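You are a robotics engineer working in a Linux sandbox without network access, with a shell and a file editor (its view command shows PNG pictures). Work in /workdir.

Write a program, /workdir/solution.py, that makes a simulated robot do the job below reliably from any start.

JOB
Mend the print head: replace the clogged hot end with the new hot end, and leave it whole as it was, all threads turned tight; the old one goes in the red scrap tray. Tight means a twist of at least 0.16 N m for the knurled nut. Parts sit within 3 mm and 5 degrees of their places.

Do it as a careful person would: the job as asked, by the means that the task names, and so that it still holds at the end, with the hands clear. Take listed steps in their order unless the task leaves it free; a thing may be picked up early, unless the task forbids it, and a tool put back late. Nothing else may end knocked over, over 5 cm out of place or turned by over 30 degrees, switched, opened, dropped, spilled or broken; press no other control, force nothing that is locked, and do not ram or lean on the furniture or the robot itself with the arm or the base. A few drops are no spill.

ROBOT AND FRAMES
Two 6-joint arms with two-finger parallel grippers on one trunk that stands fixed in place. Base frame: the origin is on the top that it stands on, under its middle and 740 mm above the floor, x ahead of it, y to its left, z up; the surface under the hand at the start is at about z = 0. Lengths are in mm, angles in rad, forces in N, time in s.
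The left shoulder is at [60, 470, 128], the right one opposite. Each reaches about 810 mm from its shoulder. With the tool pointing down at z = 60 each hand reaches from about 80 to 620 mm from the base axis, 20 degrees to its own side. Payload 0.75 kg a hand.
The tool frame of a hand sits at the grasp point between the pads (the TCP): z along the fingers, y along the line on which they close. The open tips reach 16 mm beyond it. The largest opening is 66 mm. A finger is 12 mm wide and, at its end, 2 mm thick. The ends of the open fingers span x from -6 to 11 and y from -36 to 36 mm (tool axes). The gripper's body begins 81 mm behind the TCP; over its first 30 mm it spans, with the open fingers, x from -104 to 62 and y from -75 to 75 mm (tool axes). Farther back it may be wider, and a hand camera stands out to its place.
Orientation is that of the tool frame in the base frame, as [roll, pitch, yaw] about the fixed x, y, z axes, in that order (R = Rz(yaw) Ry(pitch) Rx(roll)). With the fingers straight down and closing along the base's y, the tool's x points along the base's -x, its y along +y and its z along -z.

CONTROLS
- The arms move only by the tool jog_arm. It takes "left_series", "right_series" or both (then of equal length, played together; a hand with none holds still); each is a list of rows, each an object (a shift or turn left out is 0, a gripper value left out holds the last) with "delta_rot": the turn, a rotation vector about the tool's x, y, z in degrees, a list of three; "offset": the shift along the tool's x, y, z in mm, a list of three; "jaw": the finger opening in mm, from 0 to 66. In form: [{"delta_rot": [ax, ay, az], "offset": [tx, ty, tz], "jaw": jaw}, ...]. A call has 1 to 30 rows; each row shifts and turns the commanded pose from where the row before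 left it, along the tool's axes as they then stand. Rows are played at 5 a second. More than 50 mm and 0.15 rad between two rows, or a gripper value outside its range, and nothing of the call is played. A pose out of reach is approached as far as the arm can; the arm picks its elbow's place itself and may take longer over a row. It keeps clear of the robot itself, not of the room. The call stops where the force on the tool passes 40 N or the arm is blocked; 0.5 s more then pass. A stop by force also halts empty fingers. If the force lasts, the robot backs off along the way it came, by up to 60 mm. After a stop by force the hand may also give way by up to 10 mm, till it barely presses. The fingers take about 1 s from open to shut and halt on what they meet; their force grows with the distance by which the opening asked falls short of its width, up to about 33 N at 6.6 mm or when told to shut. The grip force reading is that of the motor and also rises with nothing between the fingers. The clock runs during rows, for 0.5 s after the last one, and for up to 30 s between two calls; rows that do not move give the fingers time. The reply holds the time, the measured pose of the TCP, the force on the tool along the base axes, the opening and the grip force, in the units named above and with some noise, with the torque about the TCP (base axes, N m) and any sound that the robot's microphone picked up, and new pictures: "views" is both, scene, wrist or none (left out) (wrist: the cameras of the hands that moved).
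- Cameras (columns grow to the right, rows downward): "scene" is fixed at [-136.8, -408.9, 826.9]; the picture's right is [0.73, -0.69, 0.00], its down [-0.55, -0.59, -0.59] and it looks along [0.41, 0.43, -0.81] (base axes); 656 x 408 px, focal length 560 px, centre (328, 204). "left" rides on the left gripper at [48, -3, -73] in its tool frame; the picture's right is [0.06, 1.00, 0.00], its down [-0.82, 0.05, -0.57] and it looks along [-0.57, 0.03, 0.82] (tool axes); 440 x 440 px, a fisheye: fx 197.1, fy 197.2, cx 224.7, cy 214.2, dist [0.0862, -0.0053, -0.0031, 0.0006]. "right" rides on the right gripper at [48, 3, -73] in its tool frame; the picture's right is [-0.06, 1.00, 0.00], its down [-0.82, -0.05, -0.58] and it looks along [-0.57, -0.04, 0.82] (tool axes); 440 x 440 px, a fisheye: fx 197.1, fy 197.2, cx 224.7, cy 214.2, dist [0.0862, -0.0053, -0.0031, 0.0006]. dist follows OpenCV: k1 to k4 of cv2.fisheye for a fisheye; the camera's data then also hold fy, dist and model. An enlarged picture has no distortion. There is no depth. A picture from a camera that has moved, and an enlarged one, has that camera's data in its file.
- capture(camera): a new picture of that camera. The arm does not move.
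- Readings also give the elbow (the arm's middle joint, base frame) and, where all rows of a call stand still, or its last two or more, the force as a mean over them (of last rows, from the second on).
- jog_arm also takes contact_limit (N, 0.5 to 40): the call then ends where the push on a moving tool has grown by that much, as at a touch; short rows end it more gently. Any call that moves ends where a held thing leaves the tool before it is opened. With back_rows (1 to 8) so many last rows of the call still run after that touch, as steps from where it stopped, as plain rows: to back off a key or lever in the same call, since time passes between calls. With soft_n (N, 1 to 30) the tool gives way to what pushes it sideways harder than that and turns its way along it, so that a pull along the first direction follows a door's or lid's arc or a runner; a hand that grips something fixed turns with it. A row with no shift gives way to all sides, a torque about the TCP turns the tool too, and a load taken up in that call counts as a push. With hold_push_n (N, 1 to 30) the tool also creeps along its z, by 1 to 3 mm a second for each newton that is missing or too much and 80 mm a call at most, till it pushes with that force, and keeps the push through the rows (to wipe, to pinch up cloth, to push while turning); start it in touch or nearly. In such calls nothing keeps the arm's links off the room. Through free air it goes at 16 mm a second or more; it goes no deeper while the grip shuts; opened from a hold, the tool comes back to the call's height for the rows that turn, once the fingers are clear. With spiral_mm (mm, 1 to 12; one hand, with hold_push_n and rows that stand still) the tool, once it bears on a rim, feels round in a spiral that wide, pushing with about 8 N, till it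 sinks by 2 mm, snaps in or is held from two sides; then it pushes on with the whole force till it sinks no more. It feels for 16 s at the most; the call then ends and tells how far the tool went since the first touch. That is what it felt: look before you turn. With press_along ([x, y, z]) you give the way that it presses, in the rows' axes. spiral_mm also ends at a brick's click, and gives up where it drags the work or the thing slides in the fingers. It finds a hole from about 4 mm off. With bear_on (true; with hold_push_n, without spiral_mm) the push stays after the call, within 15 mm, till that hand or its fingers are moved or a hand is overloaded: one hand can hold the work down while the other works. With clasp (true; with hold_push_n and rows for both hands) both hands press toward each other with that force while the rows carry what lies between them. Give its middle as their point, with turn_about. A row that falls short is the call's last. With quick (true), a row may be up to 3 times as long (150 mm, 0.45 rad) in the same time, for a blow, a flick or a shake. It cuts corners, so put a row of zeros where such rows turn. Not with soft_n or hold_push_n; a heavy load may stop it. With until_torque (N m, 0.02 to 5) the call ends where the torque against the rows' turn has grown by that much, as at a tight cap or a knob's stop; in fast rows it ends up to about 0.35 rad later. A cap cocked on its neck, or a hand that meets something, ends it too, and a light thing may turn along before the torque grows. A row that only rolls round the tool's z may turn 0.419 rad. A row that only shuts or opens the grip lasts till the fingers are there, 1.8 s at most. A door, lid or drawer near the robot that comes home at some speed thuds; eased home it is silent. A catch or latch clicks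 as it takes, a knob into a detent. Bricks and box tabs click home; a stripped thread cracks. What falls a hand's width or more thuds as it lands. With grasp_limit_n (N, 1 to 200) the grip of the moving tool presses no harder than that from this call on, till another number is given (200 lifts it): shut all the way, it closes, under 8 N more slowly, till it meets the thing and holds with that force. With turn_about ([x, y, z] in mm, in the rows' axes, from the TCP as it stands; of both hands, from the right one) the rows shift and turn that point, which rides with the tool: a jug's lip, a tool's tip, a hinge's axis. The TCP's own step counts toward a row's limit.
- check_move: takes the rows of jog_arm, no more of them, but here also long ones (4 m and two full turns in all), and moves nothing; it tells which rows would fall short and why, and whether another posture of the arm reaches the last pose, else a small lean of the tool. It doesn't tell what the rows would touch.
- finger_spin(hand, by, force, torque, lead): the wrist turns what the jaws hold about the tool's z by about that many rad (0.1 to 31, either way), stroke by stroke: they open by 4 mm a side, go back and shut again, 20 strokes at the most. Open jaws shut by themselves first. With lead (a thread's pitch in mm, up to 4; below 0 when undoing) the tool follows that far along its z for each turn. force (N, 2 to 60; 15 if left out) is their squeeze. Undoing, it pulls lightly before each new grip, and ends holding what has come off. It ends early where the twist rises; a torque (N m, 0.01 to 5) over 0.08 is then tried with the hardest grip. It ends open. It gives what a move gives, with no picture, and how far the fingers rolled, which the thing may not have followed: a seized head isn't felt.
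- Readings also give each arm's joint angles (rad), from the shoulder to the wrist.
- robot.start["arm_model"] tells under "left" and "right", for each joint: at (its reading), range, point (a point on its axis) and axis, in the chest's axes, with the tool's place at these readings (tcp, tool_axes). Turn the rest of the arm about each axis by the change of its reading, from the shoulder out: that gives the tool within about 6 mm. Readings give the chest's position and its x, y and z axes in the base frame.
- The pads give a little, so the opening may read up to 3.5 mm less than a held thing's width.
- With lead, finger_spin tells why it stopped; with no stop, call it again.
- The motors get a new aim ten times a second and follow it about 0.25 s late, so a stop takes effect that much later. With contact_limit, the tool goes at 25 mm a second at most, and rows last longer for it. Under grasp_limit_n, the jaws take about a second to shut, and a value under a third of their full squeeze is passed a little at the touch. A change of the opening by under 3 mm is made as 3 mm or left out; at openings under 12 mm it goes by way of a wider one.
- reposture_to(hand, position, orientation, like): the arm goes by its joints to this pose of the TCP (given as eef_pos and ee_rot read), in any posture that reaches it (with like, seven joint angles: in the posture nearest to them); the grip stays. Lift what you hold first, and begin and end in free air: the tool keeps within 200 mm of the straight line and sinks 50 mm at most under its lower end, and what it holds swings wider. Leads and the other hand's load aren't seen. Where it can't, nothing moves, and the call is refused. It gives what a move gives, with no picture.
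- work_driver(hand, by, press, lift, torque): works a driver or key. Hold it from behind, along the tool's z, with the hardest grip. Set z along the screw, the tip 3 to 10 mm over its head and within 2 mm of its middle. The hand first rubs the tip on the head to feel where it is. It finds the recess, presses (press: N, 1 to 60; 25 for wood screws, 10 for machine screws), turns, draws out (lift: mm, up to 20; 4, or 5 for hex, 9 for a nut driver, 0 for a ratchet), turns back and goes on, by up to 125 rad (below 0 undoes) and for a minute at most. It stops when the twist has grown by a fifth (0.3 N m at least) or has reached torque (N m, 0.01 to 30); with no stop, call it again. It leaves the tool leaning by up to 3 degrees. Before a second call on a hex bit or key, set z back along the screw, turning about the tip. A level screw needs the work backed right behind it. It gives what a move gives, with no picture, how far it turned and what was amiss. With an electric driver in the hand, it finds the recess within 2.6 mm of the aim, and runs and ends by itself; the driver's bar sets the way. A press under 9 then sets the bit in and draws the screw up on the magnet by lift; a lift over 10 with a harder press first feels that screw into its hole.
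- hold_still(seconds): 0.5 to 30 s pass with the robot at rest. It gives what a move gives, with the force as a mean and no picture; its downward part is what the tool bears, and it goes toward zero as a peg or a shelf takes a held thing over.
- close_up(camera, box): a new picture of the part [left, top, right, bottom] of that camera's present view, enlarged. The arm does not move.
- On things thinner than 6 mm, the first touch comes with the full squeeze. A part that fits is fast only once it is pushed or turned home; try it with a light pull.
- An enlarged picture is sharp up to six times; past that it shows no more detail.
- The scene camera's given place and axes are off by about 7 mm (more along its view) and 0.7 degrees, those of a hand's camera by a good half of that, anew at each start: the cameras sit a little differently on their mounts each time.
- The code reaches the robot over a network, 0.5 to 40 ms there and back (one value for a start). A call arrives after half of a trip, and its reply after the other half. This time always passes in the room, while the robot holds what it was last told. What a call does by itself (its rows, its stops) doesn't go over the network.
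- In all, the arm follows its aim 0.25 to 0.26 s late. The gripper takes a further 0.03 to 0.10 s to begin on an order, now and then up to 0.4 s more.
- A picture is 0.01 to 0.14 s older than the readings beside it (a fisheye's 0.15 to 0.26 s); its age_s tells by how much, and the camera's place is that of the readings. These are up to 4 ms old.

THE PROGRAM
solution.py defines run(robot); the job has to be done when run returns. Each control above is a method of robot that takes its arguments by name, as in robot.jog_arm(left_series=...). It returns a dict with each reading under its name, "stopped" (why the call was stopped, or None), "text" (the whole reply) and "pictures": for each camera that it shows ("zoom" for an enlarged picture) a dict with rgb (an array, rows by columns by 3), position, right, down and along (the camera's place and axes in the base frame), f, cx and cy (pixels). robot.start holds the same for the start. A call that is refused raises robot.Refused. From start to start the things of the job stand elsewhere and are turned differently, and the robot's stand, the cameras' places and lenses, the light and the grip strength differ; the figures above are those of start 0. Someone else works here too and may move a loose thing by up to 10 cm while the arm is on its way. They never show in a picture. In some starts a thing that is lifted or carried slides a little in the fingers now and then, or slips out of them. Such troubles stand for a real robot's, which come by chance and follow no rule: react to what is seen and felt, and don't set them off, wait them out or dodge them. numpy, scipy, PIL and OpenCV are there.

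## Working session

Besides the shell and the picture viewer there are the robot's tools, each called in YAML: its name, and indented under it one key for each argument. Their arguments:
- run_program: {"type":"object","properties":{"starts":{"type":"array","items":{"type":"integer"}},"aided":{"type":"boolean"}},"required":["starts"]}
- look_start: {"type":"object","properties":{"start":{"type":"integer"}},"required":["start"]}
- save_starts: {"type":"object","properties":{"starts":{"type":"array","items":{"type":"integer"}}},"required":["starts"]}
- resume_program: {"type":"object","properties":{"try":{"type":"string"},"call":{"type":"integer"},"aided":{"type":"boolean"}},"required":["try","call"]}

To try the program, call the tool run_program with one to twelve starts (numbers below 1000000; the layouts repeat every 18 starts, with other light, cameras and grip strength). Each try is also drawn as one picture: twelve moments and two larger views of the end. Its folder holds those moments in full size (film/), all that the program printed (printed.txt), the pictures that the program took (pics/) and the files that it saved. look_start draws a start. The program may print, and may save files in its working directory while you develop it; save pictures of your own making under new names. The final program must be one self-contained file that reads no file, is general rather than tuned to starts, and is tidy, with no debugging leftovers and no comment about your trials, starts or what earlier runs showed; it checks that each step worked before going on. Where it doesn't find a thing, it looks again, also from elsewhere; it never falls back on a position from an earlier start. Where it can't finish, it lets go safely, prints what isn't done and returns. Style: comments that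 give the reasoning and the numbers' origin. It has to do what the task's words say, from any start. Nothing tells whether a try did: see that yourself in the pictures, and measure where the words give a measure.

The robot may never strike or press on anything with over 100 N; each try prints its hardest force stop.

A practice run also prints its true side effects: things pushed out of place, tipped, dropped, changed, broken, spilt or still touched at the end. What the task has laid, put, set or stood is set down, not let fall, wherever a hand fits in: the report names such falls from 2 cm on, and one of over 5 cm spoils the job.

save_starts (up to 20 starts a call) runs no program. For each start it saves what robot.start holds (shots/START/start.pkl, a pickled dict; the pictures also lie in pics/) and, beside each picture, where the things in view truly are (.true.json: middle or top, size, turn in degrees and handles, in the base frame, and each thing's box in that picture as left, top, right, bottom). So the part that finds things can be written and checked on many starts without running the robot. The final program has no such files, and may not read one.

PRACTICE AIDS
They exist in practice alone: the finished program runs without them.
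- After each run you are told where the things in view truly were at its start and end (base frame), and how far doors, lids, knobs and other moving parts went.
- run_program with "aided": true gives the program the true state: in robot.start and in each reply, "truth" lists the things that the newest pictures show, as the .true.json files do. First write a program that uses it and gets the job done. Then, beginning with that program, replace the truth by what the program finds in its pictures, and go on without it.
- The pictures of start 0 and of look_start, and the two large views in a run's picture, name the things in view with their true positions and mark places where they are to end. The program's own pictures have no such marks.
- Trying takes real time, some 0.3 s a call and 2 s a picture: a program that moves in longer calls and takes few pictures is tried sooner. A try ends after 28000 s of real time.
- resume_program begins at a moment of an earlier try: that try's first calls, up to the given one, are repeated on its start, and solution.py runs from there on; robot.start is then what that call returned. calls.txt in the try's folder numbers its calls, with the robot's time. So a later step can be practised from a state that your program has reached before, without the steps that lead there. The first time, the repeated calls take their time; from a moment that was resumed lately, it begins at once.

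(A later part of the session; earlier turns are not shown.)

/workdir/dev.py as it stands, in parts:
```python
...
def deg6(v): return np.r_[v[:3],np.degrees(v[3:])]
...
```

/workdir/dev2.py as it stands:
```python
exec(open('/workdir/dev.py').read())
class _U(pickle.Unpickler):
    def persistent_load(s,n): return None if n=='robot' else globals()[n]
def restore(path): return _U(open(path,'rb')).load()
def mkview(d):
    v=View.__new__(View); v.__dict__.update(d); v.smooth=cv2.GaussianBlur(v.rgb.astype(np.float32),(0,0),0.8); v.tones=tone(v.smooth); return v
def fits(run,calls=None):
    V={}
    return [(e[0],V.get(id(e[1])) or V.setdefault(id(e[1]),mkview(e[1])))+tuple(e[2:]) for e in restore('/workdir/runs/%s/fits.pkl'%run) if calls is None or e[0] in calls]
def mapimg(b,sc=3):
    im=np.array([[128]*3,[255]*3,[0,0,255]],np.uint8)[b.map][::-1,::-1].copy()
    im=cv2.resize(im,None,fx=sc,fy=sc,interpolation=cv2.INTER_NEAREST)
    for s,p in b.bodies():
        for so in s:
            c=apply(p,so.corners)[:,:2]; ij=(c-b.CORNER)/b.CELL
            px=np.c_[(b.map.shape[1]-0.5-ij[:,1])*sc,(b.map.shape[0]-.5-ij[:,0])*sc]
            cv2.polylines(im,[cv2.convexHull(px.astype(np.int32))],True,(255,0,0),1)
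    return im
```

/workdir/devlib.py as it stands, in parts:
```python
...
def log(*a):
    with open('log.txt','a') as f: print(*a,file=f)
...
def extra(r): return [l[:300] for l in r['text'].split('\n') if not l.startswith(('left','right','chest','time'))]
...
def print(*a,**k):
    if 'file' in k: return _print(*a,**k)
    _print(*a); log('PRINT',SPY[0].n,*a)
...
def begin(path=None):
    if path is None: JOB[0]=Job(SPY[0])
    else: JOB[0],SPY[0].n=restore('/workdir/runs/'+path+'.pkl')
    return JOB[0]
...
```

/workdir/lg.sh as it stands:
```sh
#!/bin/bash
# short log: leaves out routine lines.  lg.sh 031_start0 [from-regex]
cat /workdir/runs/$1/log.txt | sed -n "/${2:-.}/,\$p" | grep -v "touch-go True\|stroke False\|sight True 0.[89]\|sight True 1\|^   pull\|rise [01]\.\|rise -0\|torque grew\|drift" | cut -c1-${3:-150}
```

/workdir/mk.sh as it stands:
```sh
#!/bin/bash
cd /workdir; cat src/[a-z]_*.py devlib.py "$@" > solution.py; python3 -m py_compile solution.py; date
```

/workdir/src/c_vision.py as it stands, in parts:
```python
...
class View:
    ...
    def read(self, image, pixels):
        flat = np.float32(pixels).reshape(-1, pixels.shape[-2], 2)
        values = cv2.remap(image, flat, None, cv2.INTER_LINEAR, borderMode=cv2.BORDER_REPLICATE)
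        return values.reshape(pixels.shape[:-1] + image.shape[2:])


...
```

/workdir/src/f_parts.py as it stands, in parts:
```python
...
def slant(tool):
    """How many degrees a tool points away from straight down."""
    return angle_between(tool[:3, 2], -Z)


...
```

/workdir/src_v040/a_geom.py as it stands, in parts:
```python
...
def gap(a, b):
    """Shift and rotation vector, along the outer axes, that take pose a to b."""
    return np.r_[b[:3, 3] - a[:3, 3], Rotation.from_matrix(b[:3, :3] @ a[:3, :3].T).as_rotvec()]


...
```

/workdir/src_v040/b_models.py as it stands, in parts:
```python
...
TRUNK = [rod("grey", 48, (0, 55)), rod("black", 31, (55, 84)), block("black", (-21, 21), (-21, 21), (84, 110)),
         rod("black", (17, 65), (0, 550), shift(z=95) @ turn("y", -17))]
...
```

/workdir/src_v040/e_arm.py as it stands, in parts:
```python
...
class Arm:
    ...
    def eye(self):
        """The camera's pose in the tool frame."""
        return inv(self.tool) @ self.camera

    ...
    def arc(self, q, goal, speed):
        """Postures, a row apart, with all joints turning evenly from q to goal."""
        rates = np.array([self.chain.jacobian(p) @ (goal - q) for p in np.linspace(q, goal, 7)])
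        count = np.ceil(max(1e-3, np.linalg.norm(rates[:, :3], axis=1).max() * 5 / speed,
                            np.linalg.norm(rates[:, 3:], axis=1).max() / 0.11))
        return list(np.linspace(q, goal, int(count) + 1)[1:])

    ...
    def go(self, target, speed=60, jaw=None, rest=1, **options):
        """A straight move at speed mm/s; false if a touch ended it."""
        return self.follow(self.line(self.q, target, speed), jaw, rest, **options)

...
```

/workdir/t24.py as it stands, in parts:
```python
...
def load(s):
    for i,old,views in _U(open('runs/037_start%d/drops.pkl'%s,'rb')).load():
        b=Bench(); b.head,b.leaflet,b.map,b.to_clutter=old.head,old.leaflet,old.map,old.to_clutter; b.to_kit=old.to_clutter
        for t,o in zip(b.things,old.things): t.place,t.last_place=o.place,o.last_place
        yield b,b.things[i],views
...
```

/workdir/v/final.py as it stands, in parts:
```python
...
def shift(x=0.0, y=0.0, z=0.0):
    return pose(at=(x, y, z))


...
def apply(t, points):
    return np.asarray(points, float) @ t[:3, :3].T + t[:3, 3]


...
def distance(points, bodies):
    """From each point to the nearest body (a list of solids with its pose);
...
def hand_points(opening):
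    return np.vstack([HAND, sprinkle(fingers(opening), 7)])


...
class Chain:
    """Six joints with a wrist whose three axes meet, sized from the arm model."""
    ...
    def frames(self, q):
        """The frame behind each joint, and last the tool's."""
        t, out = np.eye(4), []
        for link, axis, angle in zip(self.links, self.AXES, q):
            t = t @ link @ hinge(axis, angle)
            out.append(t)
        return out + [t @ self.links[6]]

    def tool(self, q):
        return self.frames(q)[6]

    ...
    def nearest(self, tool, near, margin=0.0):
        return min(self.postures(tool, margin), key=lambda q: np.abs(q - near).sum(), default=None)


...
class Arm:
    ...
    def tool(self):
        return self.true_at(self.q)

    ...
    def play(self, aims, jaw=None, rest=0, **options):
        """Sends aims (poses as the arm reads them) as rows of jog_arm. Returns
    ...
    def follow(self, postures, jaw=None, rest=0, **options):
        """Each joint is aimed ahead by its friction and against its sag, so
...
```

```bash
cd /workdir && grep -h "BIG miss" runs/04[0-3]_*/log.txt runs/03[6-9]_*/log.txt | wc -l; grep "BIG miss" runs/04[0-3]_*/log.txt runs/03[6-9]_*/log.txt | python3 -c "
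import sys,re,numpy as np
for l in sys.stdin:
    a=re.findall(r'\[([^\]]*)\]',l)
    try:
        m=np.array(a[0].split(),float);F=np.array(a[1].split(),float)
    except: continue
    if abs(F[2])<9 and np.linalg.norm(m[:3])>7.5: print(l.split('/')[1],l.split()[1],m[:3],F,a[2], l.strip()[-60:] if 'head' in l else '')
"; ./lg.sh 043_start44 "== s3" 200 | grep -v "measure" | head -50; cat src/b_models.py | sed -n 40,108p
```

```text
93
040_start15 246 [-0.3  0.4 -7.9] [ 1.   0.1 -5.6]  1.29  0.37  1.33 -0.05  1.46 -0.27 
040_start16 220 [ 1.5  0.4 10.8] [ 0.6 -1.5 -3.8]  1.13  0.31  1.3  -0.09  1.53 -2.11 
040_start16 292 [-1.5 -1.2 -7.4] [-0.2 -1.  -7.1]  1.29  0.56  1.52  0.7   0.76 -1.3  
040_start16 344 [ 0.7 -2.7 -7. ] [ -0.7 -13.6  -1.8]  1.46  0.88  0.83 -0.07  1.49  2.5  
040_start16 448 [-0.3 -1.5 -9.4] [ 0.8  0.7 -6.6]  1.46  0.88  0.78 -0.07  1.54  2.51 
040_start19 273 [-0.4 -1.1 -7.7] [ 0.9  0.4 -6.1]  0.85  0.75  0.98  0.06  1.45 -1.56 
040_start19 601 [3.6 2.6 7.7] [-0.8  0.6 -4.4] 1.12 0.28 1.39 0.04 1.46 0.22 
040_start23 297 [ -1.5   1.2 -10.5] [-0.1  0.3 -7.4] -1.02  0.61  1.41 -0.32  0.47 -2.58 
040_start23 335 [-0.2 -1.3 -8.4] [-0.8  0.  -6.1] 1.52 0.81 0.88 0.01 1.44 2.57 
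040_start23 569 [0.6 0.6 9.7] [ 0.3 -0.3 -4.5] 1.22 0.05 1.7  0.   1.34 0.21 
040_start23 574 [2.2 2.3 7. ] [0.2 2.3 2.8]  1.55  0.11  2.07 -0.01  0.92 -2.13 
041_start100 243 [-1.  -1.6 -7.9] [ 0.3 -0.5 -5. ]  1.39  0.65  1.23  0.22  1.4  -0.54 
041_start101 455 [2.3 5.8 9.2] [-0.4  1.1 -4.1]  1.16  0.29  1.38 -0.01  1.42  0.21 
041_start102 465 [0.8 0.6 9.2] [ 0.6 -0.4 -4.7]  1.11  0.15  1.58 -0.06  1.41  0.24 
041_start103 240 [-1.  -1.3 -8.6] [ 5.2 17.6 -1.6]  1.3   0.84  0.92 -0.17  1.42  0.37 
041_start103 250 [ 1.3 -0.3 -7.9] [ -2.3 -10.5  -3. ]  1.32  0.83  0.77 -0.17  1.57  0.37 
042_start106 525 [0.7 1.8 9.5] [ 0.4 -0.3 -3.9]  1.11  0.16  1.57 -0.06  1.42  0.22 
042_start107 427 [ 1.  1. 11.] [ 0.2  2.8 -4.6]  1.15  0.28  1.38 -0.01  1.45  0.21 
042_start107 431 [2.8 2.3 9.2] [0.4 1.4 3.1]  1.54  0.21  1.92 -0.03  1.    2.56 
042_start107 435 [-0.2  2.7  7.6] [0.5 1.6 2.6]  1.54  0.26  1.94 -0.02  0.93  2.58 
042_start110 415 [0.5 0.7 8.1] [-0.6  0.2 -4.8] 1.16 0.27 1.41 0.01 1.4  0.23 
042_start111 275 [ 0.5  0.3 -8.3] [ 0.  -0.4 -5.8]  1.46  0.7   1.07  0.01  1.36 -0.12 
042_start112 411 [ 1.  -0.7  7.8] [ 0.1 -0.7 -3.7] 1.09 0.11 1.62 0.   1.37 0.21 
042_start113 381 [0.9 1.9 8.2] [-1.9 -0.9 -5.2] 1.22 0.06 1.69 0.   1.34 0.23 
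042_start114 414 [1.6 2.1 8.4] [-1.4 -0.1 -4.2]  1.11  0.13  1.61 -0.01  1.35  0.19 
042_start114 438 [5.5 5.7 3.7] [0.3 2.2 2.2]  1.45  0.26  1.93 -0.15  1.07  2.57 
042_start115 234 [-1.1 -1.2 -8.6] [-0.9 -1.3 -4.6] 1.28 0.75 1.04 0.21 1.39 1.57 
042_start115 411 [ 0.7  1.6 10.9] [ 0.2 -0.3 -4.2] 1.09 0.12 1.61 0.02 1.39 0.21 
042_start115 416 [4.5 5.4 3.1] [0.3 0.7 2.7]  1.46 -0.19  2.45  0.    0.87 -2.75 
042_start116 434 [ 0.8  4.1 11.5] [-0.1  0.5 -3.6]  1.27  0.23  1.46 -0.05  1.42  0.21 
042_start116 438 [5.7 7.2 0.9] [ 2.1 -1.   3.5]  0.62 -0.19  2.46 -0.04  0.87  1.63 
042_start116 443 [4.7 6.6 1.6] [2.  0.6 3.4]  0.62 -0.13  2.49 -0.04  0.78  1.63 
042_start116 462 [-4.1  6.6  1.2] [ 0.7 -0.7  3.9]  0.16 -0.07  2.45  0.51  1.1   2.36 
042_start116 478 [ 6.5 -1.8  8.5] [1.6 1.4 2.7]  1.5   0.2   1.96 -0.11  0.98 -2.16 
042_start116 484 [ 6.1 -3.4  8.1] [ 0.9  0.5 -3.8]  1.5   0.11  1.93 -0.13  1.09 -2.17 
042_start116 489 [ 5.1  4.6 11.4] [ 0.8 -5.   1.6]  1.9   0.14  2.25 -1.09  0.89 -1.04 
042_start116 495 [ 2.8  7.  11. ] [ 1.4 -5.4  2.4]  1.86  0.2   2.24 -1.14  0.84 -1.01 
042_start116 501 [2.5 6.2 9.7] [ 0.   0.2 -5.1]  1.86  0.12  2.23 -1.07  0.88 -1.11 
042_start116 506 [-0.6  9.5  8.1] [-0.4  1.   3.7]  1.77  0.14  2.45 -1.95  0.59  2.42 
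042_start116 511 [2.9 6.  7.2] [ 0.1  4.3 -2.6]  1.85  0.02  2.54 -1.88  0.63  2.37 
042_start117 262 [  0.2  -0.8 -12.1] [-0.2  2.2 -6.4]  1.51  0.84  0.83 -0.    1.5   1.   
043_start34 354 [ 2.6  1.9 -8.1] [-0.2 -0.5 -4.2]  1.46  0.73  1.   -0.07  1.45  1.51 
043_start34 472 [-0.4 -0.9 -9.5] [ 0.2  1.1 -7.2]  1.46  0.73  1.05 -0.07  1.4   1.52 
043_start36 194 [-7.4  2.2  2.8] [-4.   1.8  7. ]  1.5   0.43  1.66 -0.36  1.06  1.71 
043_start36 263 [10.7 -2.1 24.8] [ 3.1 -0.5  2.5]  0.33 -0.1   2.59  0.67  1.2   0.45 
043_start37 656 [-0.7  2.9  6.9] [-0.8  0.8 -5.4] 1.13 0.28 1.39 0.04 1.46 0.23 
043_start38 275 [-15.3   8.5  13.3] [ 0.  -0.8  2.8] -2.15  0.3   2.08  1.03  1.1  -2.3  -7.  8. 12. -6.  8. -2.] ['head pan, tilt: [-0.059, 1.096]']
043_start39 132 [-3.1  9.5 14.8] [-1.6  1.5  3.5]  1.63 -0.12  2.52 -0.13  1.25 -1.74 
043_start40 102 [1.3 1.1 8.8] [ 0.   1.3 -4.4] 1.13 0.11 1.59 0.06 1.43 0.39 
043_start40 307 [ 1.6  1.9 -7.3] [ 0.7 15.8 -0.4] 1.45 0.8  0.91 0.02 1.43 2.51 
043_start40 439 [ 1.3 -0.7 -7.7] [ 1.2  0.6 -4.6] 1.44 0.78 0.93 0.02 1.44 0.92 
043_start41 353 [-0.2 -0.3 -7.8] [ 0.3 -1.2 -7.2] 1.53 0.78 0.93 0.   1.42 2.59 
043_start41 514 [  1.5  -3.  -12.1] [-1.  -0.4 -6.8] 1.51 0.8  0.91 0.01 1.43 2.56 
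043_start41 641 [0.8 0.9 8.2] [-0.3 -0.4 -4.7] 1.22 0.07 1.69 0.   1.35 0.21 
043_start44 335 [  0.7 -29.1  27. ] [-0.4 -1.6  3.6] -0.38 -0.31  2.64  0.63  1.21 -2.34 
043_start45 247 [-0.3 -1.7 -8.9] [1.2 9.2 1.2] 1.49 0.89 0.81 0.01 1.49 2.55 
043_start45 346 [ 2.8 -4.6  9.8] [-0.3 -0.2 -4.8] -0.92  0.39  1.51 -0.31  1.07 -1.   
043_start45 375 [-0.2 -2.1 -9.1] [ 0.4  1.2 -4.4]  1.18  0.72  1.1  -0.08  1.3  -2.18 
043_start45 422 [  0.6  -4.5 -15.9] [ 1.5 16.2 -0.2] 1.49 0.88 0.79 0.01 1.52 2.54 
043_start45 426 [-0.6 -2.4 -7.2] [ 0.2 -3.5  1.2] 1.49 0.89 0.82 0.   1.47 2.55 
043_start45 574 [2.8 5.4 5.5] [ 0.2  0.5 -5.2]  1.15 -0.07  1.86  0.01  1.34  0.21 
036_start1 463 [-1.1  1.2  7.7] [0.1 4.4 2.3] 1.47 0.88 0.76 0.05 1.5  0.95 
036_start14 274 [ 0.5 -1.5 -8. ] [-0.1  0.9 -5.6]  1.51  0.83  0.85 -0.    1.49  0.46 
036_start14 404 [0.9 2.8 7.8] [-0.5  1.5 -4. ]  1.26  0.23  1.46 -0.01  1.43  0.21 
036_start16 458 [1.  1.8 8.3] [ 1.4 -1.2 -4.9]  1.11  0.16  1.58 -0.07  1.42  0.22 
036_start4 286 [-0.6 -2.9 -8.7] [-0.3  1.6 -5.3]  1.45  0.75  0.98  0.01  1.44 -0.65 
036_start4 423 [1.6 2.8 7.1] [ 0.3  1.  -4. ] 1.09 0.12 1.62 0.02 1.37 0.23 
036_start8 460 [0.5 1.7 8.6] [-0.8  1.1 -4.6]  1.27  0.24  1.46 -0.05  1.44  0.2  
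037_start22 223 [4.3 3.5 5.7] [ 3.8  4.3 -4.2]  0.48 -0.04  2.62  1.87  1.08 -2.62 
038_start1 458 [-0.4  0.6  7.7] [-0.8  1.  -4.8] 1.12 0.27 1.41 0.05 1.45 0.23 
038_start12 421 [ 1.8  3.5 10.7] [ 0.2  1.5 -4.5]  1.11  0.14  1.58 -0.06  1.39  0.23 
038_start5 294 [ 0.1 -1.  -8.7] [-0.4 -0.6 -6.1] 1.47 0.69 1.11 0.13 1.2  2.48 
038_start5 448 [1.8 3.  7.8] [-0.4 -0.4 -4.1] 1.22 0.07 1.69 0.01 1.34 0.22 
038_start7 234 [-1.2 -1.8 -7.5] [ 1.6 -0.5 -5.2] 1.28 0.74 1.06 0.2  1.38 1.57 
== s3 call 247 t 441
  255 take right extruder w55.3 cost 0.0 at [198. -44.  76.]
   INJECT 257 extruder [158. -80. 135.]
   SOUND 258 ['heard: thud, thud, thud']
   SOUND 259 ['heard: thud, thud, thud']
PRINT 259 trying again: the extruder slipped out of the fingers
  278 sight True 0.79 n50 [ 0.4 -1.2 -0.  -0.1 -0.  -0.2]
  289 settle False 4 [ 0.7 -0.   0.6]
  294 take right extruder w55.3 cost 0.2 at [  65. -201.   37.]
  299 grip 0.98 0.98 0.98 0.98 0.98 n188 [ 0.4  0.1 -0.4  0.1  0.1  0.1]
  305 release extruder at [ 219.3 -375.3   36.8]
  308 sight False 0.00 n0 [ 0.3  0.2 -0.3  0.   0.  -0. ]
  317 take right extruder w55.3 cost 6.3 at [ 219. -376.   37.]
  321 grip 0.14 0.26 0.28 0.26 0.96 n231 [  6.    0.5  -5.6   0.9 -26.1  -0.7]
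  324 grip 0.99 0.99 0.99 0.99 0.99 n230 [ 0.   0.1  0.   0.1 -0.2  0. ]
  330 release extruder at [ 255.8 -372.7   36.7]
  333 sight False 0.75 n22 [ 0.  0. -0.  0.  0. -0.]
  335 BIG miss [  0.7 -29.1  27.   -0.4  -0.   -0.4] F [-0.4 -1.6  3.6] q [-0.38 -0.31  2.64  0.63  1.21 -2.34] way [ 1.  1.  1.  1. -1. -1.] sag [ -9.  -6.  11. -13.   8.   9.] []
  340 settle False 4 [ -0.4 -28.5  27.4]
PRINT 340 trying again: the extruder can't be gripped
PRINT 340 trying again: the extruder can't be gripped
PRINT 340 trying again: the extruder can't be gripped
PRINT 340 trying again: there is no room to grip the extruder
PRINT 340 trying again: the extruder is not to be seen
PRINT 340 not done: take off the extruder; put the clogged hot end in the tray; fit the new hot end; put the extruder back; screw on the first nut; screw on the second nut; check the print head
PRINT 340 trying again: row 1 steps farther than a row can; nothing moved
PRINT 340 trying again: row 1 steps farther than a row can; nothing moved
PRINT 340 trying again: row 1 steps farther than a row can; nothing moved
PRINT 340 trying again: row 1 steps farther than a row can; nothing moved
PRINT 340 trying again: row 1 steps farther than a row can; nothing moved
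PRINT 340 trying again: row 1 steps farther than a row can; nothing moved
CLOGGED = [rod("black", (1.5, 7.3), (-58.5, -52.5)), rod("black", 7.3, (-52.5, -36)), rod("burnt", 11, (-29.8, 0)),
           rod("shiny", 14, (0, 3)), rod("burnt", 12.5, (3, 3.3)), rod("burnt", 8, (3.3, 14)), rod("shiny", (8, 7), (14, 17))]
RIM = np.array([(65, 45), (60, 50), (-60, 50), (-65, 45), (-65, -45), (-60, -50), (60, -50), (65, -45)])
TRAY = [block("red", (-61, 61), (-46, 46), (0, 4), traced=False)] + [
    Solid("red", *[np.c_[[a, b, 0.94 * b, 0.94 * a], [z] * 4] for z in (0, 32)]) for a, b in zip(RIM, np.roll(RIM, 1, 0))]
# Only to be kept clear of: the studs, the screwed-down stand beside the head, the
# leaflet (its width and its side view) and the robot's own trunk (in the base frame).
STUD, STUD_TOP, THREAD, PITCH = 28.0, 116.0, 5.0, 0.8
FRAME += [rod("shiny", 2.5, (DECK, STUD_TOP), shift(y=side * STUD), traced=False) for side in (1, -1)]
STAND = [block("grey", (-34, 22), (112, 168), (0, 6)), rod("grey", 15, (6, 33), shift(-6, 140))]
SHEET, LEAFLET = 420.0, [(0, 0), (193, 0), (193, 265), (134, 265)]
TRUNK = [rod("grey", 48, (0, 55)), rod("black", 31, (55, 84)), block("black", (-21, 21), (-21, 21), (84, 110)),
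         rod("black", (17, 65), (0, 550), shift(z=95) @ turn("y", -17))]


def placed(solids, place):
    return [Solid(s.stuff, *np.split(apply(place, s.corners), 2), s.traced) for s in solids]


def fingers(opening, stuff="finger", back=-50.0):
    """The two wedges in the tool frame, from the tips to z = back."""
    wedges = []
    for side in (1, -1):
        rings = []
        for z in (16.0, back):
            t = (16 - z) / 30
            inner, outer = side * (opening / 2 + 3 * t), side * (opening / 2 + 1.6 + 13.9 * t)
            rings.append([(-1.4 - 10.9 * t, inner, z), (8.6 + 5.8 * t, inner, z),
                          (8.6 + 5.8 * t, outer, z), (-1.4 - 10.9 * t, outer, z)])
        wedge = Solid(stuff, *rings)
        wedge.edges = wedge.edges[wedge.edges[:, 3] != 5]
        wedges.append(wedge)
    return wedges


# What else of the hand its own camera sees: the finger roots and the rail.
PALM = [block("finger", (-40, 14), (-90, 90), (-110, -50))]


def sprinkle(solids, spacing):
    """Points all over the faces of some solids, about spacing apart."""
    points = []
    for solid in solids:
        foot, top = np.split(solid.corners, 2)
        ring = np.linspace(0, len(foot), int(np.linalg.norm(np.roll(foot, 1, 0) - foot, axis=1).sum() / spacing) + 4)
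        ring = np.r_[ring, np.arange(4)] if len(foot) == 4 else ring
        foot, top = [np.stack([np.interp(ring, np.arange(len(r)), c, period=len(r)) for c in r.T], 1) for r in (foot, top)]
        points += list(np.linspace(foot, top, int(np.linalg.norm(top - foot, axis=1).max() / spacing) + 2))
        for end in (foot, top):
            rings = int(np.linalg.norm(end - end.mean(0), axis=1).max() / spacing)
            points += list(np.linspace(end, end.mean(0, keepdims=True), rings + 2)[1:-1])
    return np.vstack(points)


# The gripper's body as the robot's data give it, the camera, and the wrist.
HAND = sprinkle([block("finger", (-104, 62), (-75, 75), (-111, -81)), block("finger", (28, 62), (-22, 22), (-81, -66)),
                 block("finger", (-18, 18), (-62, 62), (-81, -50)), block("finger", (-40, 40), (-45, 45), (-230, -111))], 20)


@functools.lru_cache(None)
def hand_points(opening):
    return np.vstack([HAND, sprinkle(fingers(opening), 7)])


def over_table(tool, opening, table=0.0):
    """The room under a hand. The finger tips are placed by sight and count
    double; the body is out on a lever and counts two fifths."""
    points = hand_points(opening)
    return np.min((apply(tool, points)[:, 2] - table) * np.where(points[:, 2] > 0, 2, 0.4))
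```

```bash
cd /workdir; cat head.txt; cat final.py; cat dryall.sh; cat dry.py
```

```text
"""Mends the print head: nuts and extruder off, the clogged hot end into the scrap
tray, the new one in, extruder and nuts back on, the nuts turned tight.

The arms' readings are too coarse for these fits, so all is done by sight: the
outlines of the parts are fitted in the wrist cameras' pictures, and the print
head, which is screwed down, is the landmark that tells each arm where it is.
Each step checks its result; a part that has slipped or was moved is searched
for, turned the right way up if need be, and the step is taken up again.
"""
# builds the final, clean solution.py from src/
import glob,re,sys,py_compile
s=open('/workdir/head.txt').read()+''.join(open(f).read() for f in sorted(glob.glob('/workdir/src/[a-z]_*.py')))
s=''.join(l for l in s.splitlines(True) if not re.match(r'\s*(log|checkpoint)\(',l))
s=s.replace('def work(self, begin_at=0):','def work(self):').replace('list(enumerate(steps))[begin_at:]','enumerate(steps)')
s+='\n\ndef run(robot):\n    Job(robot).work()\n'
s=re.sub(r'\n{4,}','\n\n\n',s); s=re.sub(r'(?<!\n)\n\n(# -{70})',r'\n\n\n\1',s).replace('Rotation\n\n\n# --','Rotation\n\n# --')
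assert 'log(' not in s.replace('np.log(','') and 'checkpoint' not in s
out=sys.argv[1] if len(sys.argv)>1 else '/workdir/solution.py'
open(out,'w').write(s); py_compile.compile(out,doraise=True); print(len(s.splitlines()),'lines')
export OMP_NUM_THREADS=1 OPENBLAS_NUM_THREADS=1; (timeout 570 python3 dry.py 0 1 2 3 4 5 6 7 8 > v/d1.txt 2>&1 &  timeout 570 python3 dry.py 9 10 11 12 13 14 15 16 17 > v/d2.txt 2>&1; wait); cat v/d1.txt v/d2.txt | uniq | cut -c1-${1:-330}
# offline dry run: perfect arm, perfect vision; tests the planning and checks every row for collisions with the true world
exec(open('/workdir/dev2.py').read())
import copy,traceback,builtins
LOG=[]; Tray=Thing
def log(*a): pass
def checkpoint(*a): pass
def print(*a): LOG.append(' '.join(map(str,a)))
Arm.FRICTION=np.zeros(6); Arm.SAG=np.zeros(6)
class Fake:
    class Refused(Exception): pass
    def __init__(s,job): s.job=job; s.rows=0; s.calls=0; s.want=0; s.worst={}; s.step=''; s.quiet=False; s.after=None; s.drop=None
    def jog_arm(s,**k):
        side='left' if 'left_series' in k else 'right'; arm=s.job.arms[side]; P=arm.reading; q=arm.q; o=arm.opening; b=s.job.bench; stop=None
        for r in k[side+'_series']:
            assert np.linalg.norm(r['offset'])<=50 and (np.linalg.norm(r['delta_rot'])<=8.59 or (np.abs(r['delta_rot'][:2]).max()<1e-3 and abs(r['delta_rot'][2])<24)),r
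            P=P@twist(np.r_[r['offset'],np.radians(r['delta_rot'])]); q2=arm.chain.nearest(P,q); assert q2 is not None,'out of reach'
            assert np.abs(q2-q).max()<.6,('jump',q,q2)
            same=np.abs(q2-q).max()<1e-4; q=q2
            if 'jaw' in r: o=r['jaw'] if r['jaw']>0 else s.want
            s.rows+=1
            if s.drop and arm.held and o>0 and s.drop(arm,arm.true_at(q)): o=0; stop='dropped'; break
            if same or s.quiet: continue
            T=arm.true_at(q); pts=apply(T,hand_points(round(o)))
            bodies=[('trunk',TRUNK,np.eye(4)),('head',FRAME,b.head),('stand',STAND,b.head),('leaf',*s.leaf)]+[(t.name,t.solids[t is b.tray:],s.job.true[t]) for t in b.things if t is not arm.held and t is not s.target and s.job.true.get(t) is not None]
            F=arm.chain.frames(q); links=np.vstack([np.linspace(F[1][:3,3],F[2][:3,3],8),np.linspace(F[2][:3,3],F[4][:3,3],12)])
            for n,so,p in bodies:
                d=distance(pts,[(so,p)]).min()
                if n in('leaf','trunk'): d=min(d,distance(links,[(so,p)]).min()-35)
                if d<s.worst.get((s.step,n),2): s.worst[(s.step,n)]=round(d,1)
        s.calls+=1
        return {'stopped':stop,side+'_ee_rot':Rotation.from_matrix(P[:3,:3]).as_euler('xyz'),side+'_eef_pos':P[:3,3],side+'_joint angles':np.insert(q*arm.chain.sign,2,0),side+'_gripper_width':o,side+'_force':[0,0,0],side+'_wrist_torque':[0,0,0]}
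Arm.picture=lambda s:None
Arm.calibrate=lambda s:setattr(s,'calibrated',True)
Bench.sight_head=lambda *a,**k:True
Bench.chart=lambda *a:None
def sees(arm,thing):
    p=J.true[thing]; c=apply(inv(arm.camera),apply(p,thing.middle)); return arm.lens.holds(arm.lens.pixels(c),25) and np.linalg.norm(c)<480
def _confirm(s,arm,thing,place,share=0):
    p=J.true[thing]
    if np.linalg.norm(p[:3,3]-place[:3,3])>15: return False
    s.put(thing,p); return True
Bench.confirm=_confirm
def _spot(s,arm,view,thing):
    if not sees(arm,thing): return False
    s.put(thing,J.true[thing]); return True
Bench.spot=_spot
def _guide(s,arm,thing):
    if s.height(thing,J.true[thing]) is None: return False
    thing.place=thing.last_place=s.seat(thing); return True
Bench.seen_in_guide=_guide
Hands.check_grip=lambda s,a:True
def wrapm(cls,name,pre=None,post=None):
    o=getattr(cls,name)
    def f(s,*a,**k):
        x=pre(s,*a,**k) if pre else None; r=o(s,*a,**k)
        if post: post(s,x,r)
        return r
    setattr(cls,name,f)
def _pre(s,arm,thing,grasp): R.want=grasp.width; R.target=thing; 
wrapm(Hands,'approach',_pre)
def _take(s,arm,thing,grasp):
    LOG.append('%s:%s%.0f'%(arm.side[0],thing.name[0]+('S' if grasp in thing.TO_SEAT+[getattr(thing,'FROM_SEAT',0)] else ''),slant(arm.tool)))
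wrapm(Hands,'take',_take)
def _rel(s,arm,*a):
    t=arm.held; p=arm.tool@t.grip
    up=(s.bench.seat(t)[2,3]-p[2,3]) if p[2,3]>60 and np.linalg.norm(gap(p,s.bench.seat(t))[:2])<5 else 4*(np.linalg.norm(gap(p,s.bench.tray.place)[:2])<60)-apply(p,t.points)[:,2].min()
    R.quiet=True; arm.go(shift(z=up)@arm.tool); s.true[t]=arm.tool@t.grip; R.target=t; R.quiet=False
    if R.after: R.after(t)
wrapm(Hands,'release',_rel)
_tr=Hands.travel
def _travel(s,arm,target,*a,**k):
    try: return _tr(s,arm,target,*a,**k)
    except Unreachable:
        if VERB: builtins.print('   travel fails',arm.side,'q',arm.q,'here',arm.tool[:3,3],'to',target[:3,3],s.posture(arm,target),'held',arm.held and arm.held.name)
        global BAD
        BAD=copy.deepcopy((s.bench,{k:v for k,v in arm.__dict__.items() if k!='robot'},target)) if BAD is None else BAD
        raise
Hands.travel=_travel; VERB=os.environ.get('V'); BAD=None
def _stuck(s,arm,pull): 
    if arm.held: s.true[arm.held]=s.bench.seat(arm.held)
    return arm.held is not None
Job.stuck=_stuck
def _rd(s,nut): s.grip_nut(nut,-s.SWING); s.right.roll(s.SWING); nut.place=s.bench.seat(nut)
Job.run_down=_rd
def _ti(s,nut): s.right.jaws(35); s.right.go(shift(z=30)@s.right.tool)
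Job.tighten=_ti
def dry(d,change=None,last=99):
    global J,R
    J,n=restore(d+'/ck_s1.pkl'); T=restore(d+'/truth.pkl'); o=J.bench; b=J.bench=Bench(); J.failed=[]; b.head,b.map=o.head,o.map
    for t,u in zip(b.things,o.things): t.place=t.last_place=u.place
    b.tidy(); b.find_leaflet(); b.put(b.new,b.new.place); b.to_kit=b.to_clutter; R=Fake(J); R.target=None; LOG.clear()
    C=b.head@inv(shift(*(np.array(T['extruder']['centre'][:2])-[7,0]))); L=T.get('print head leaflet')
    R.leaf=b.leaflet[0] if not L else ([Solid("label",*[[(x,y,z) for x,z in LEAFLET] for y in (-210,210)])],C@shift(*L['centre'][:2])@turn('z',L['yaw']+90)@shift(-96.5))
    for a in J.arms.values(): a.robot=R; a.sag=np.zeros(6); a.aim=a.reading
    J.true={t:t.place for t in b.things}
    p=b.new.place; tilt=angle_between(p[:3,2],Z)
    if tilt>78: b.new.place=J.true[b.new]=b.new.lying(shift(*apply(p,(0,0,-21))[:2]),heading(p[:3,2]),b.new.RESTS[0][1])
    else: b.new.place=J.true[b.new]=C@shift(*T['new hot end']['centre'])@turn('z',T['new hot end']['yaw']-90)@turn('y',68)@shift(z=21)
    if change: change(J)
    ok=True
    try:
        for k,(name,step) in list(enumerate(J.steps()))[1:last]:
            R.step=k
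            if not J.attempt(step): LOG.append('FAILED '+name); ok=False; break
        J.leave()
    except Exception: LOG.append(traceback.format_exc()[-250:].replace('\n',' ')); ok=False
    return ok
RUNS=sorted([d for r in ('028','029','030') for d in glob.glob('runs/%s_*'%r)],key=lambda d:int(d.split('start')[1]))
def report(tag,ok,t):
    L=' '.join(l if ':' in l[:2] else '['+l+']' for i,l in enumerate(LOG) if l not in LOG[:i] or ':' in l[:2])
    builtins.print(tag,'OK' if ok else 'FAIL','%.0fs'%(time.time()-t),L.replace('trying again: ','').replace(' slipped out of the fingers','~'),{k:float(v) for k,v in R.worst.items()},flush=True)
if __name__=='__main__':
    for st in map(int,sys.argv[1:]):
        t=time.time(); report(st,dry(RUNS[st]),t)
```

```bash
cd /workdir && cat > t40.py <<'E'
exec(open('/workdir/dev2.py').read())
st=pickle.load(open('shots/0/start.pkl','rb'))
def seg(p,a,b):
    t=np.clip((p-a)@(b-a)/((b-a)@(b-a)),0,1); d=np.linalg.norm(p-a-t[:,None]*(b-a),axis=1); return d
cases=[('36 blk','right',[0.33,-0.1,2.59,0.67,1.2,0.45]),('39 blk','right',[1.63,-0.12,2.52,-0.13,1.25,-1.74]),('44 blk','right',[-0.38,-0.31,2.64,0.63,1.21,-2.34]),('38 blk','left',[-2.15,0.3,2.08,1.03,1.1,-2.3]),
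('116a','right',[0.16,-0.07,2.45,0.51,1.1,2.36]),('116b','right',[1.77,0.14,2.45,-1.95,0.59,2.42]),('116c','right',[1.85,0.02,2.54,-1.88,0.63,2.37]),('116d','right',[0.62,-0.13,2.49,-0.04,0.78,1.63]),('22','right',[0.48,-0.04,2.62,1.87,1.08,-2.62]),('115','right',[1.46,-0.19,2.45,0,0.87,-2.75])]
for n,side,q in cases:
    c=Chain(st,side); F=c.frames(np.array(q)); T=F[6]; P=apply(T,hand_points(40)); S=c.shoulder; E=F[2][:3,3]; W=F[4][:3,3]
    out=[]
    for nm,a,b in (('base',S*[1,1,0],S),('upper',S,E)):
        d=seg(P,a,b); k=d.argmin(); out.append('%s %.0f at %s | tcp %.0f wrist %.0f'%(nm,d[k],hand_points(40)[k].round(),seg(T[None,:3,3],a,b)[0],seg(W[None],a,b)[0]))
    print(n,'tcp',T[:3,3].round(),'slant %.0f'%slant(T),out,'trunk %.0f'%distance(P,[(TRUNK,np.eye(4))]).min())
E
python3 t40.py
```

```text
36 blk tcp [ 154. -316.   48.] slant 43 ['base 98 at [ 62. -75. -81.] | tcp 181 wrist 221', 'upper 94 at [  62.  -75. -111.] | tcp 198 wrist 204'] trunk 245
39 blk tcp [  77. -339.   39.] slant 30 ['base 97 at [-55.  75. -81.] | tcp 132 wrist 241', 'upper 94 at [-55.  75. -81.] | tcp 160 wrist 219'] trunk 154
44 blk tcp [ 221. -416.   68.] slant 38 ['base 90 at [  3.  75. -81.] | tcp 170 wrist 207', 'upper 90 at [  3.  75. -81.] | tcp 181 wrist 193'] trunk 359
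38 blk tcp [-3. 94. 51.] slant 50 ['base 281 at [  62.   75. -111.] | tcp 381 wrist 356', 'upper 221 at [ -40.   45. -230.] | tcp 376 wrist 285'] trunk 6
116a tcp [ 239. -353.   42.] slant 30 ['base 113 at [-104.  -57.  -81.] | tcp 214 wrist 260', 'upper 107 at [-104.  -75. -111.] | tcp 231 wrist 233'] trunk 274
116b tcp [ 86. -77.  42.] slant 53 ['base 193 at [  40.  -45. -230.] | tcp 394 wrist 260', 'upper 174 at [  40.  -45. -230.] | tcp 401 wrist 233'] trunk 28
116c tcp [  72. -104.   61.] slant 55 ['base 168 at [  40.  -45. -230.] | tcp 366 wrist 235', 'upper 153 at [  40.  -45. -230.] | tcp 372 wrist 215'] trunk 51
116d tcp [ 252. -340.   21.] slant 2 ['base 157 at [  -6.  -75. -111.] | tcp 232 wrist 249', 'upper 156 at [  -6.  -75. -111.] | tcp 256 wrist 225'] trunk 242
22 tcp [ 249. -182.  124.] slant 75 ['base 151 at [  40.   45. -230.] | tcp 345 wrist 213', 'upper 141 at [ -40.   45. -230.] | tcp 342 wrist 197'] trunk 186
115 tcp [  86. -236.   44.] slant 1 ['base 114 at [-104.   75.  -81.] | tcp 236 wrist 260', 'upper 113 at [-104.   75. -111.] | tcp 250 wrist 233'] trunk 107
```

```bash
cd /workdir && cat > e44.py <<'E'
def run2(robot):
    j=begin(); a=j.right
    q=np.array([-0.38,-0.31,2.64,0.63,1.21,-2.34]); T=a.chain.tool(q)
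    hover=T@shift(z=-60)
    a.follow(a.arc(a.q,a.chain.nearest(shift(z=100)@hover,q),200),rest=2)
    a.go(hover,rest=2)
    def show(tag): log(tag,'aim-reading',deg6(gap(a.aim,a.reading)).round(1),'stopped',a.reply['stopped'],extra(a.reply),[k for k in a.reply if not k.startswith(('left','right'))])
    show('hover')
    r=robot.check_move(right_series=[{'offset':[0,0,40]},{'offset':[0,0,15]},{'offset':[0,0,15]},{'offset':[0,0,15]},{'offset':[0,0,15]}]); log('CHECK',{k:v for k,v in r.items() if k!='pictures'})
    r=robot.check_move(right_series=[{'offset':[0,0,20]}]); log('CHECK',{k:v for k,v in r.items() if k!='pictures'})
    A=a.aim
    for d in (40,60,75,90,100):
        a.play([A@shift(z=d)],rest=3); show('in %d'%d)
    log(a.reply['text'])
    for d in (80,60,30,0):
        a.play([A@shift(z=d)],rest=3); show('out %d'%d)
E
./mk.sh e44.py
```

```text
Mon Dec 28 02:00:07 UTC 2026
```

run_program:
  starts: [0]
  aided: true

```text
start 0: the program ran to its end; ended at 17 s after 13 calls; force stops 0; side effects: none; picture: runs/044_start0/film.png
truly, at the start (base frame, mm): new hot end middle [278.0, 55.0, 12.0], turned 71.0 degrees; extruder middle [198.0, -40.0, 94.0], turned -90.0 degrees; knurled nut middle [191.0, -12.0, 116.0], turned -90.0 degrees; knurled nut middle [191.0, -68.0, 116.0], turned -90.0 degrees; scrap top [206.0, -215.0, 4.0], turned -87.0 degrees; print head leaflet middle [499.0, -132.0, 133.0], turned -99.0 degrees; red scrap tray middle [206.0, -215.0, 16.0], turned -87.0 degrees; spacer middle [322.0, 217.0, 6.0], turned -101.0 degrees; spacer middle [253.0, 218.0, 6.0], turned -99.0 degrees; crank middle [388.0, 209.0, 16.0], turned -82.0 degrees; planet gear middle [184.0, 221.0, 11.0], turned -72.0 degrees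; planet gear middle [252.0, 286.0, 11.0], turned -77.0 degrees; spacer middle [321.0, 284.0, 6.0], turned -92.0 degrees; thumb nut middle [387.0, 280.0, 8.0], turned -90.0 degrees; planet gear middle [189.0, 287.0, 11.0], turned -115.0 degrees; brass bush middle [253.0, 350.0, 11.0], turned -109.0 degrees
truly, at the end (base frame, mm): new hot end middle [278.0, 55.0, 12.0], turned 71.0 degrees; extruder middle [198.0, -40.0, 94.0], turned -90.0 degrees; knurled nut middle [191.0, -12.0, 116.0], turned -90.0 degrees; knurled nut middle [191.0, -68.0, 116.0], turned -90.0 degrees; scrap top [206.0, -215.0, 4.0], turned -87.0 degrees; red scrap tray middle [206.0, -215.0, 16.0], turned -87.0 degrees; spacer middle [322.0, 217.0, 6.0], turned -101.0 degrees; spacer middle [253.0, 218.0, 6.0], turned -99.0 degrees; crank middle [388.0, 209.0, 16.0], turned -82.0 degrees; print head leaflet middle [499.0, -132.0, 133.0], turned -99.0 degrees; planet gear middle [184.0, 221.0, 11.0], turned -72.0 degrees; planet gear middle [252.0, 286.0, 11.0], turned -77.0 degrees; spacer middle [321.0, 284.0, 6.0], turned -92.0 degrees; thumb nut middle [387.0, 280.0, 8.0], turned -90.0 degrees; planet gear middle [189.0, 287.0, 11.0], turned -115.0 degrees; thumb nut middle [316.0, 350.0, 8.0], turned -90.0 degrees
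CRASH Bumped('stopped in row 2 (right hand): the arm was blocked (forearm on something outside); the commanded pose is now the measured one')
```

```bash
cd /workdir && sed -i 's/\[-0.38,-0.31,2.64,0.63,1.21,-2.34\]/[1.63,-0.12,2.52,-0.13,1.25,-1.74]/; s/T=a.chain.tool(q)/T=shift(z=35)@a.chain.tool(q)/; s/(40,60,75,90,100)/(40,60,75,90)/' e44.py && ./mk.sh e44.py
```

```text
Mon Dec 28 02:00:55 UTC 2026
```

run_program:
  starts: [0]
  aided: true

```text
start 0: the program ran to its end; ended at 20 s after 13 calls; force stops 0; side effects: none; picture: runs/045_start0/film.png
truly, at the start (base frame, mm): new hot end middle [278.0, 55.0, 12.0], turned 71.0 degrees; extruder middle [198.0, -40.0, 94.0], turned -90.0 degrees; knurled nut middle [191.0, -12.0, 116.0], turned -90.0 degrees; knurled nut middle [191.0, -68.0, 116.0], turned -90.0 degrees; scrap top [206.0, -215.0, 4.0], turned -87.0 degrees; print head leaflet middle [499.0, -132.0, 133.0], turned -99.0 degrees; red scrap tray middle [206.0, -215.0, 16.0], turned -87.0 degrees; spacer middle [322.0, 217.0, 6.0], turned -101.0 degrees; spacer middle [253.0, 218.0, 6.0], turned -99.0 degrees; crank middle [388.0, 209.0, 16.0], turned -82.0 degrees; planet gear middle [184.0, 221.0, 11.0], turned -72.0 degrees; planet gear middle [252.0, 286.0, 11.0], turned -77.0 degrees; spacer middle [321.0, 284.0, 6.0], turned -92.0 degrees; thumb nut middle [387.0, 280.0, 8.0], turned -90.0 degrees; planet gear middle [189.0, 287.0, 11.0], turned -115.0 degrees; brass bush middle [253.0, 350.0, 11.0], turned -109.0 degrees
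truly, at the end (base frame, mm): new hot end middle [278.0, 55.0, 12.0], turned 71.0 degrees; extruder middle [198.0, -40.0, 94.0], turned -90.0 degrees; knurled nut middle [191.0, -12.0, 116.0], turned -90.0 degrees; knurled nut middle [191.0, -68.0, 116.0], turned -90.0 degrees; scrap top [206.0, -215.0, 4.0], turned -87.0 degrees; red scrap tray middle [206.0, -215.0, 16.0], turned -87.0 degrees; spacer middle [322.0, 217.0, 6.0], turned -101.0 degrees; spacer middle [253.0, 218.0, 6.0], turned -99.0 degrees; crank middle [388.0, 209.0, 16.0], turned -82.0 degrees; print head leaflet middle [499.0, -132.0, 133.0], turned -99.0 degrees; planet gear middle [184.0, 221.0, 11.0], turned -72.0 degrees; planet gear middle [252.0, 286.0, 11.0], turned -77.0 degrees; spacer middle [321.0, 284.0, 6.0], turned -92.0 degrees; thumb nut middle [387.0, 280.0, 8.0], turned -90.0 degrees; planet gear middle [189.0, 287.0, 11.0], turned -115.0 degrees; thumb nut middle [316.0, 350.0, 8.0], turned -90.0 degrees
```

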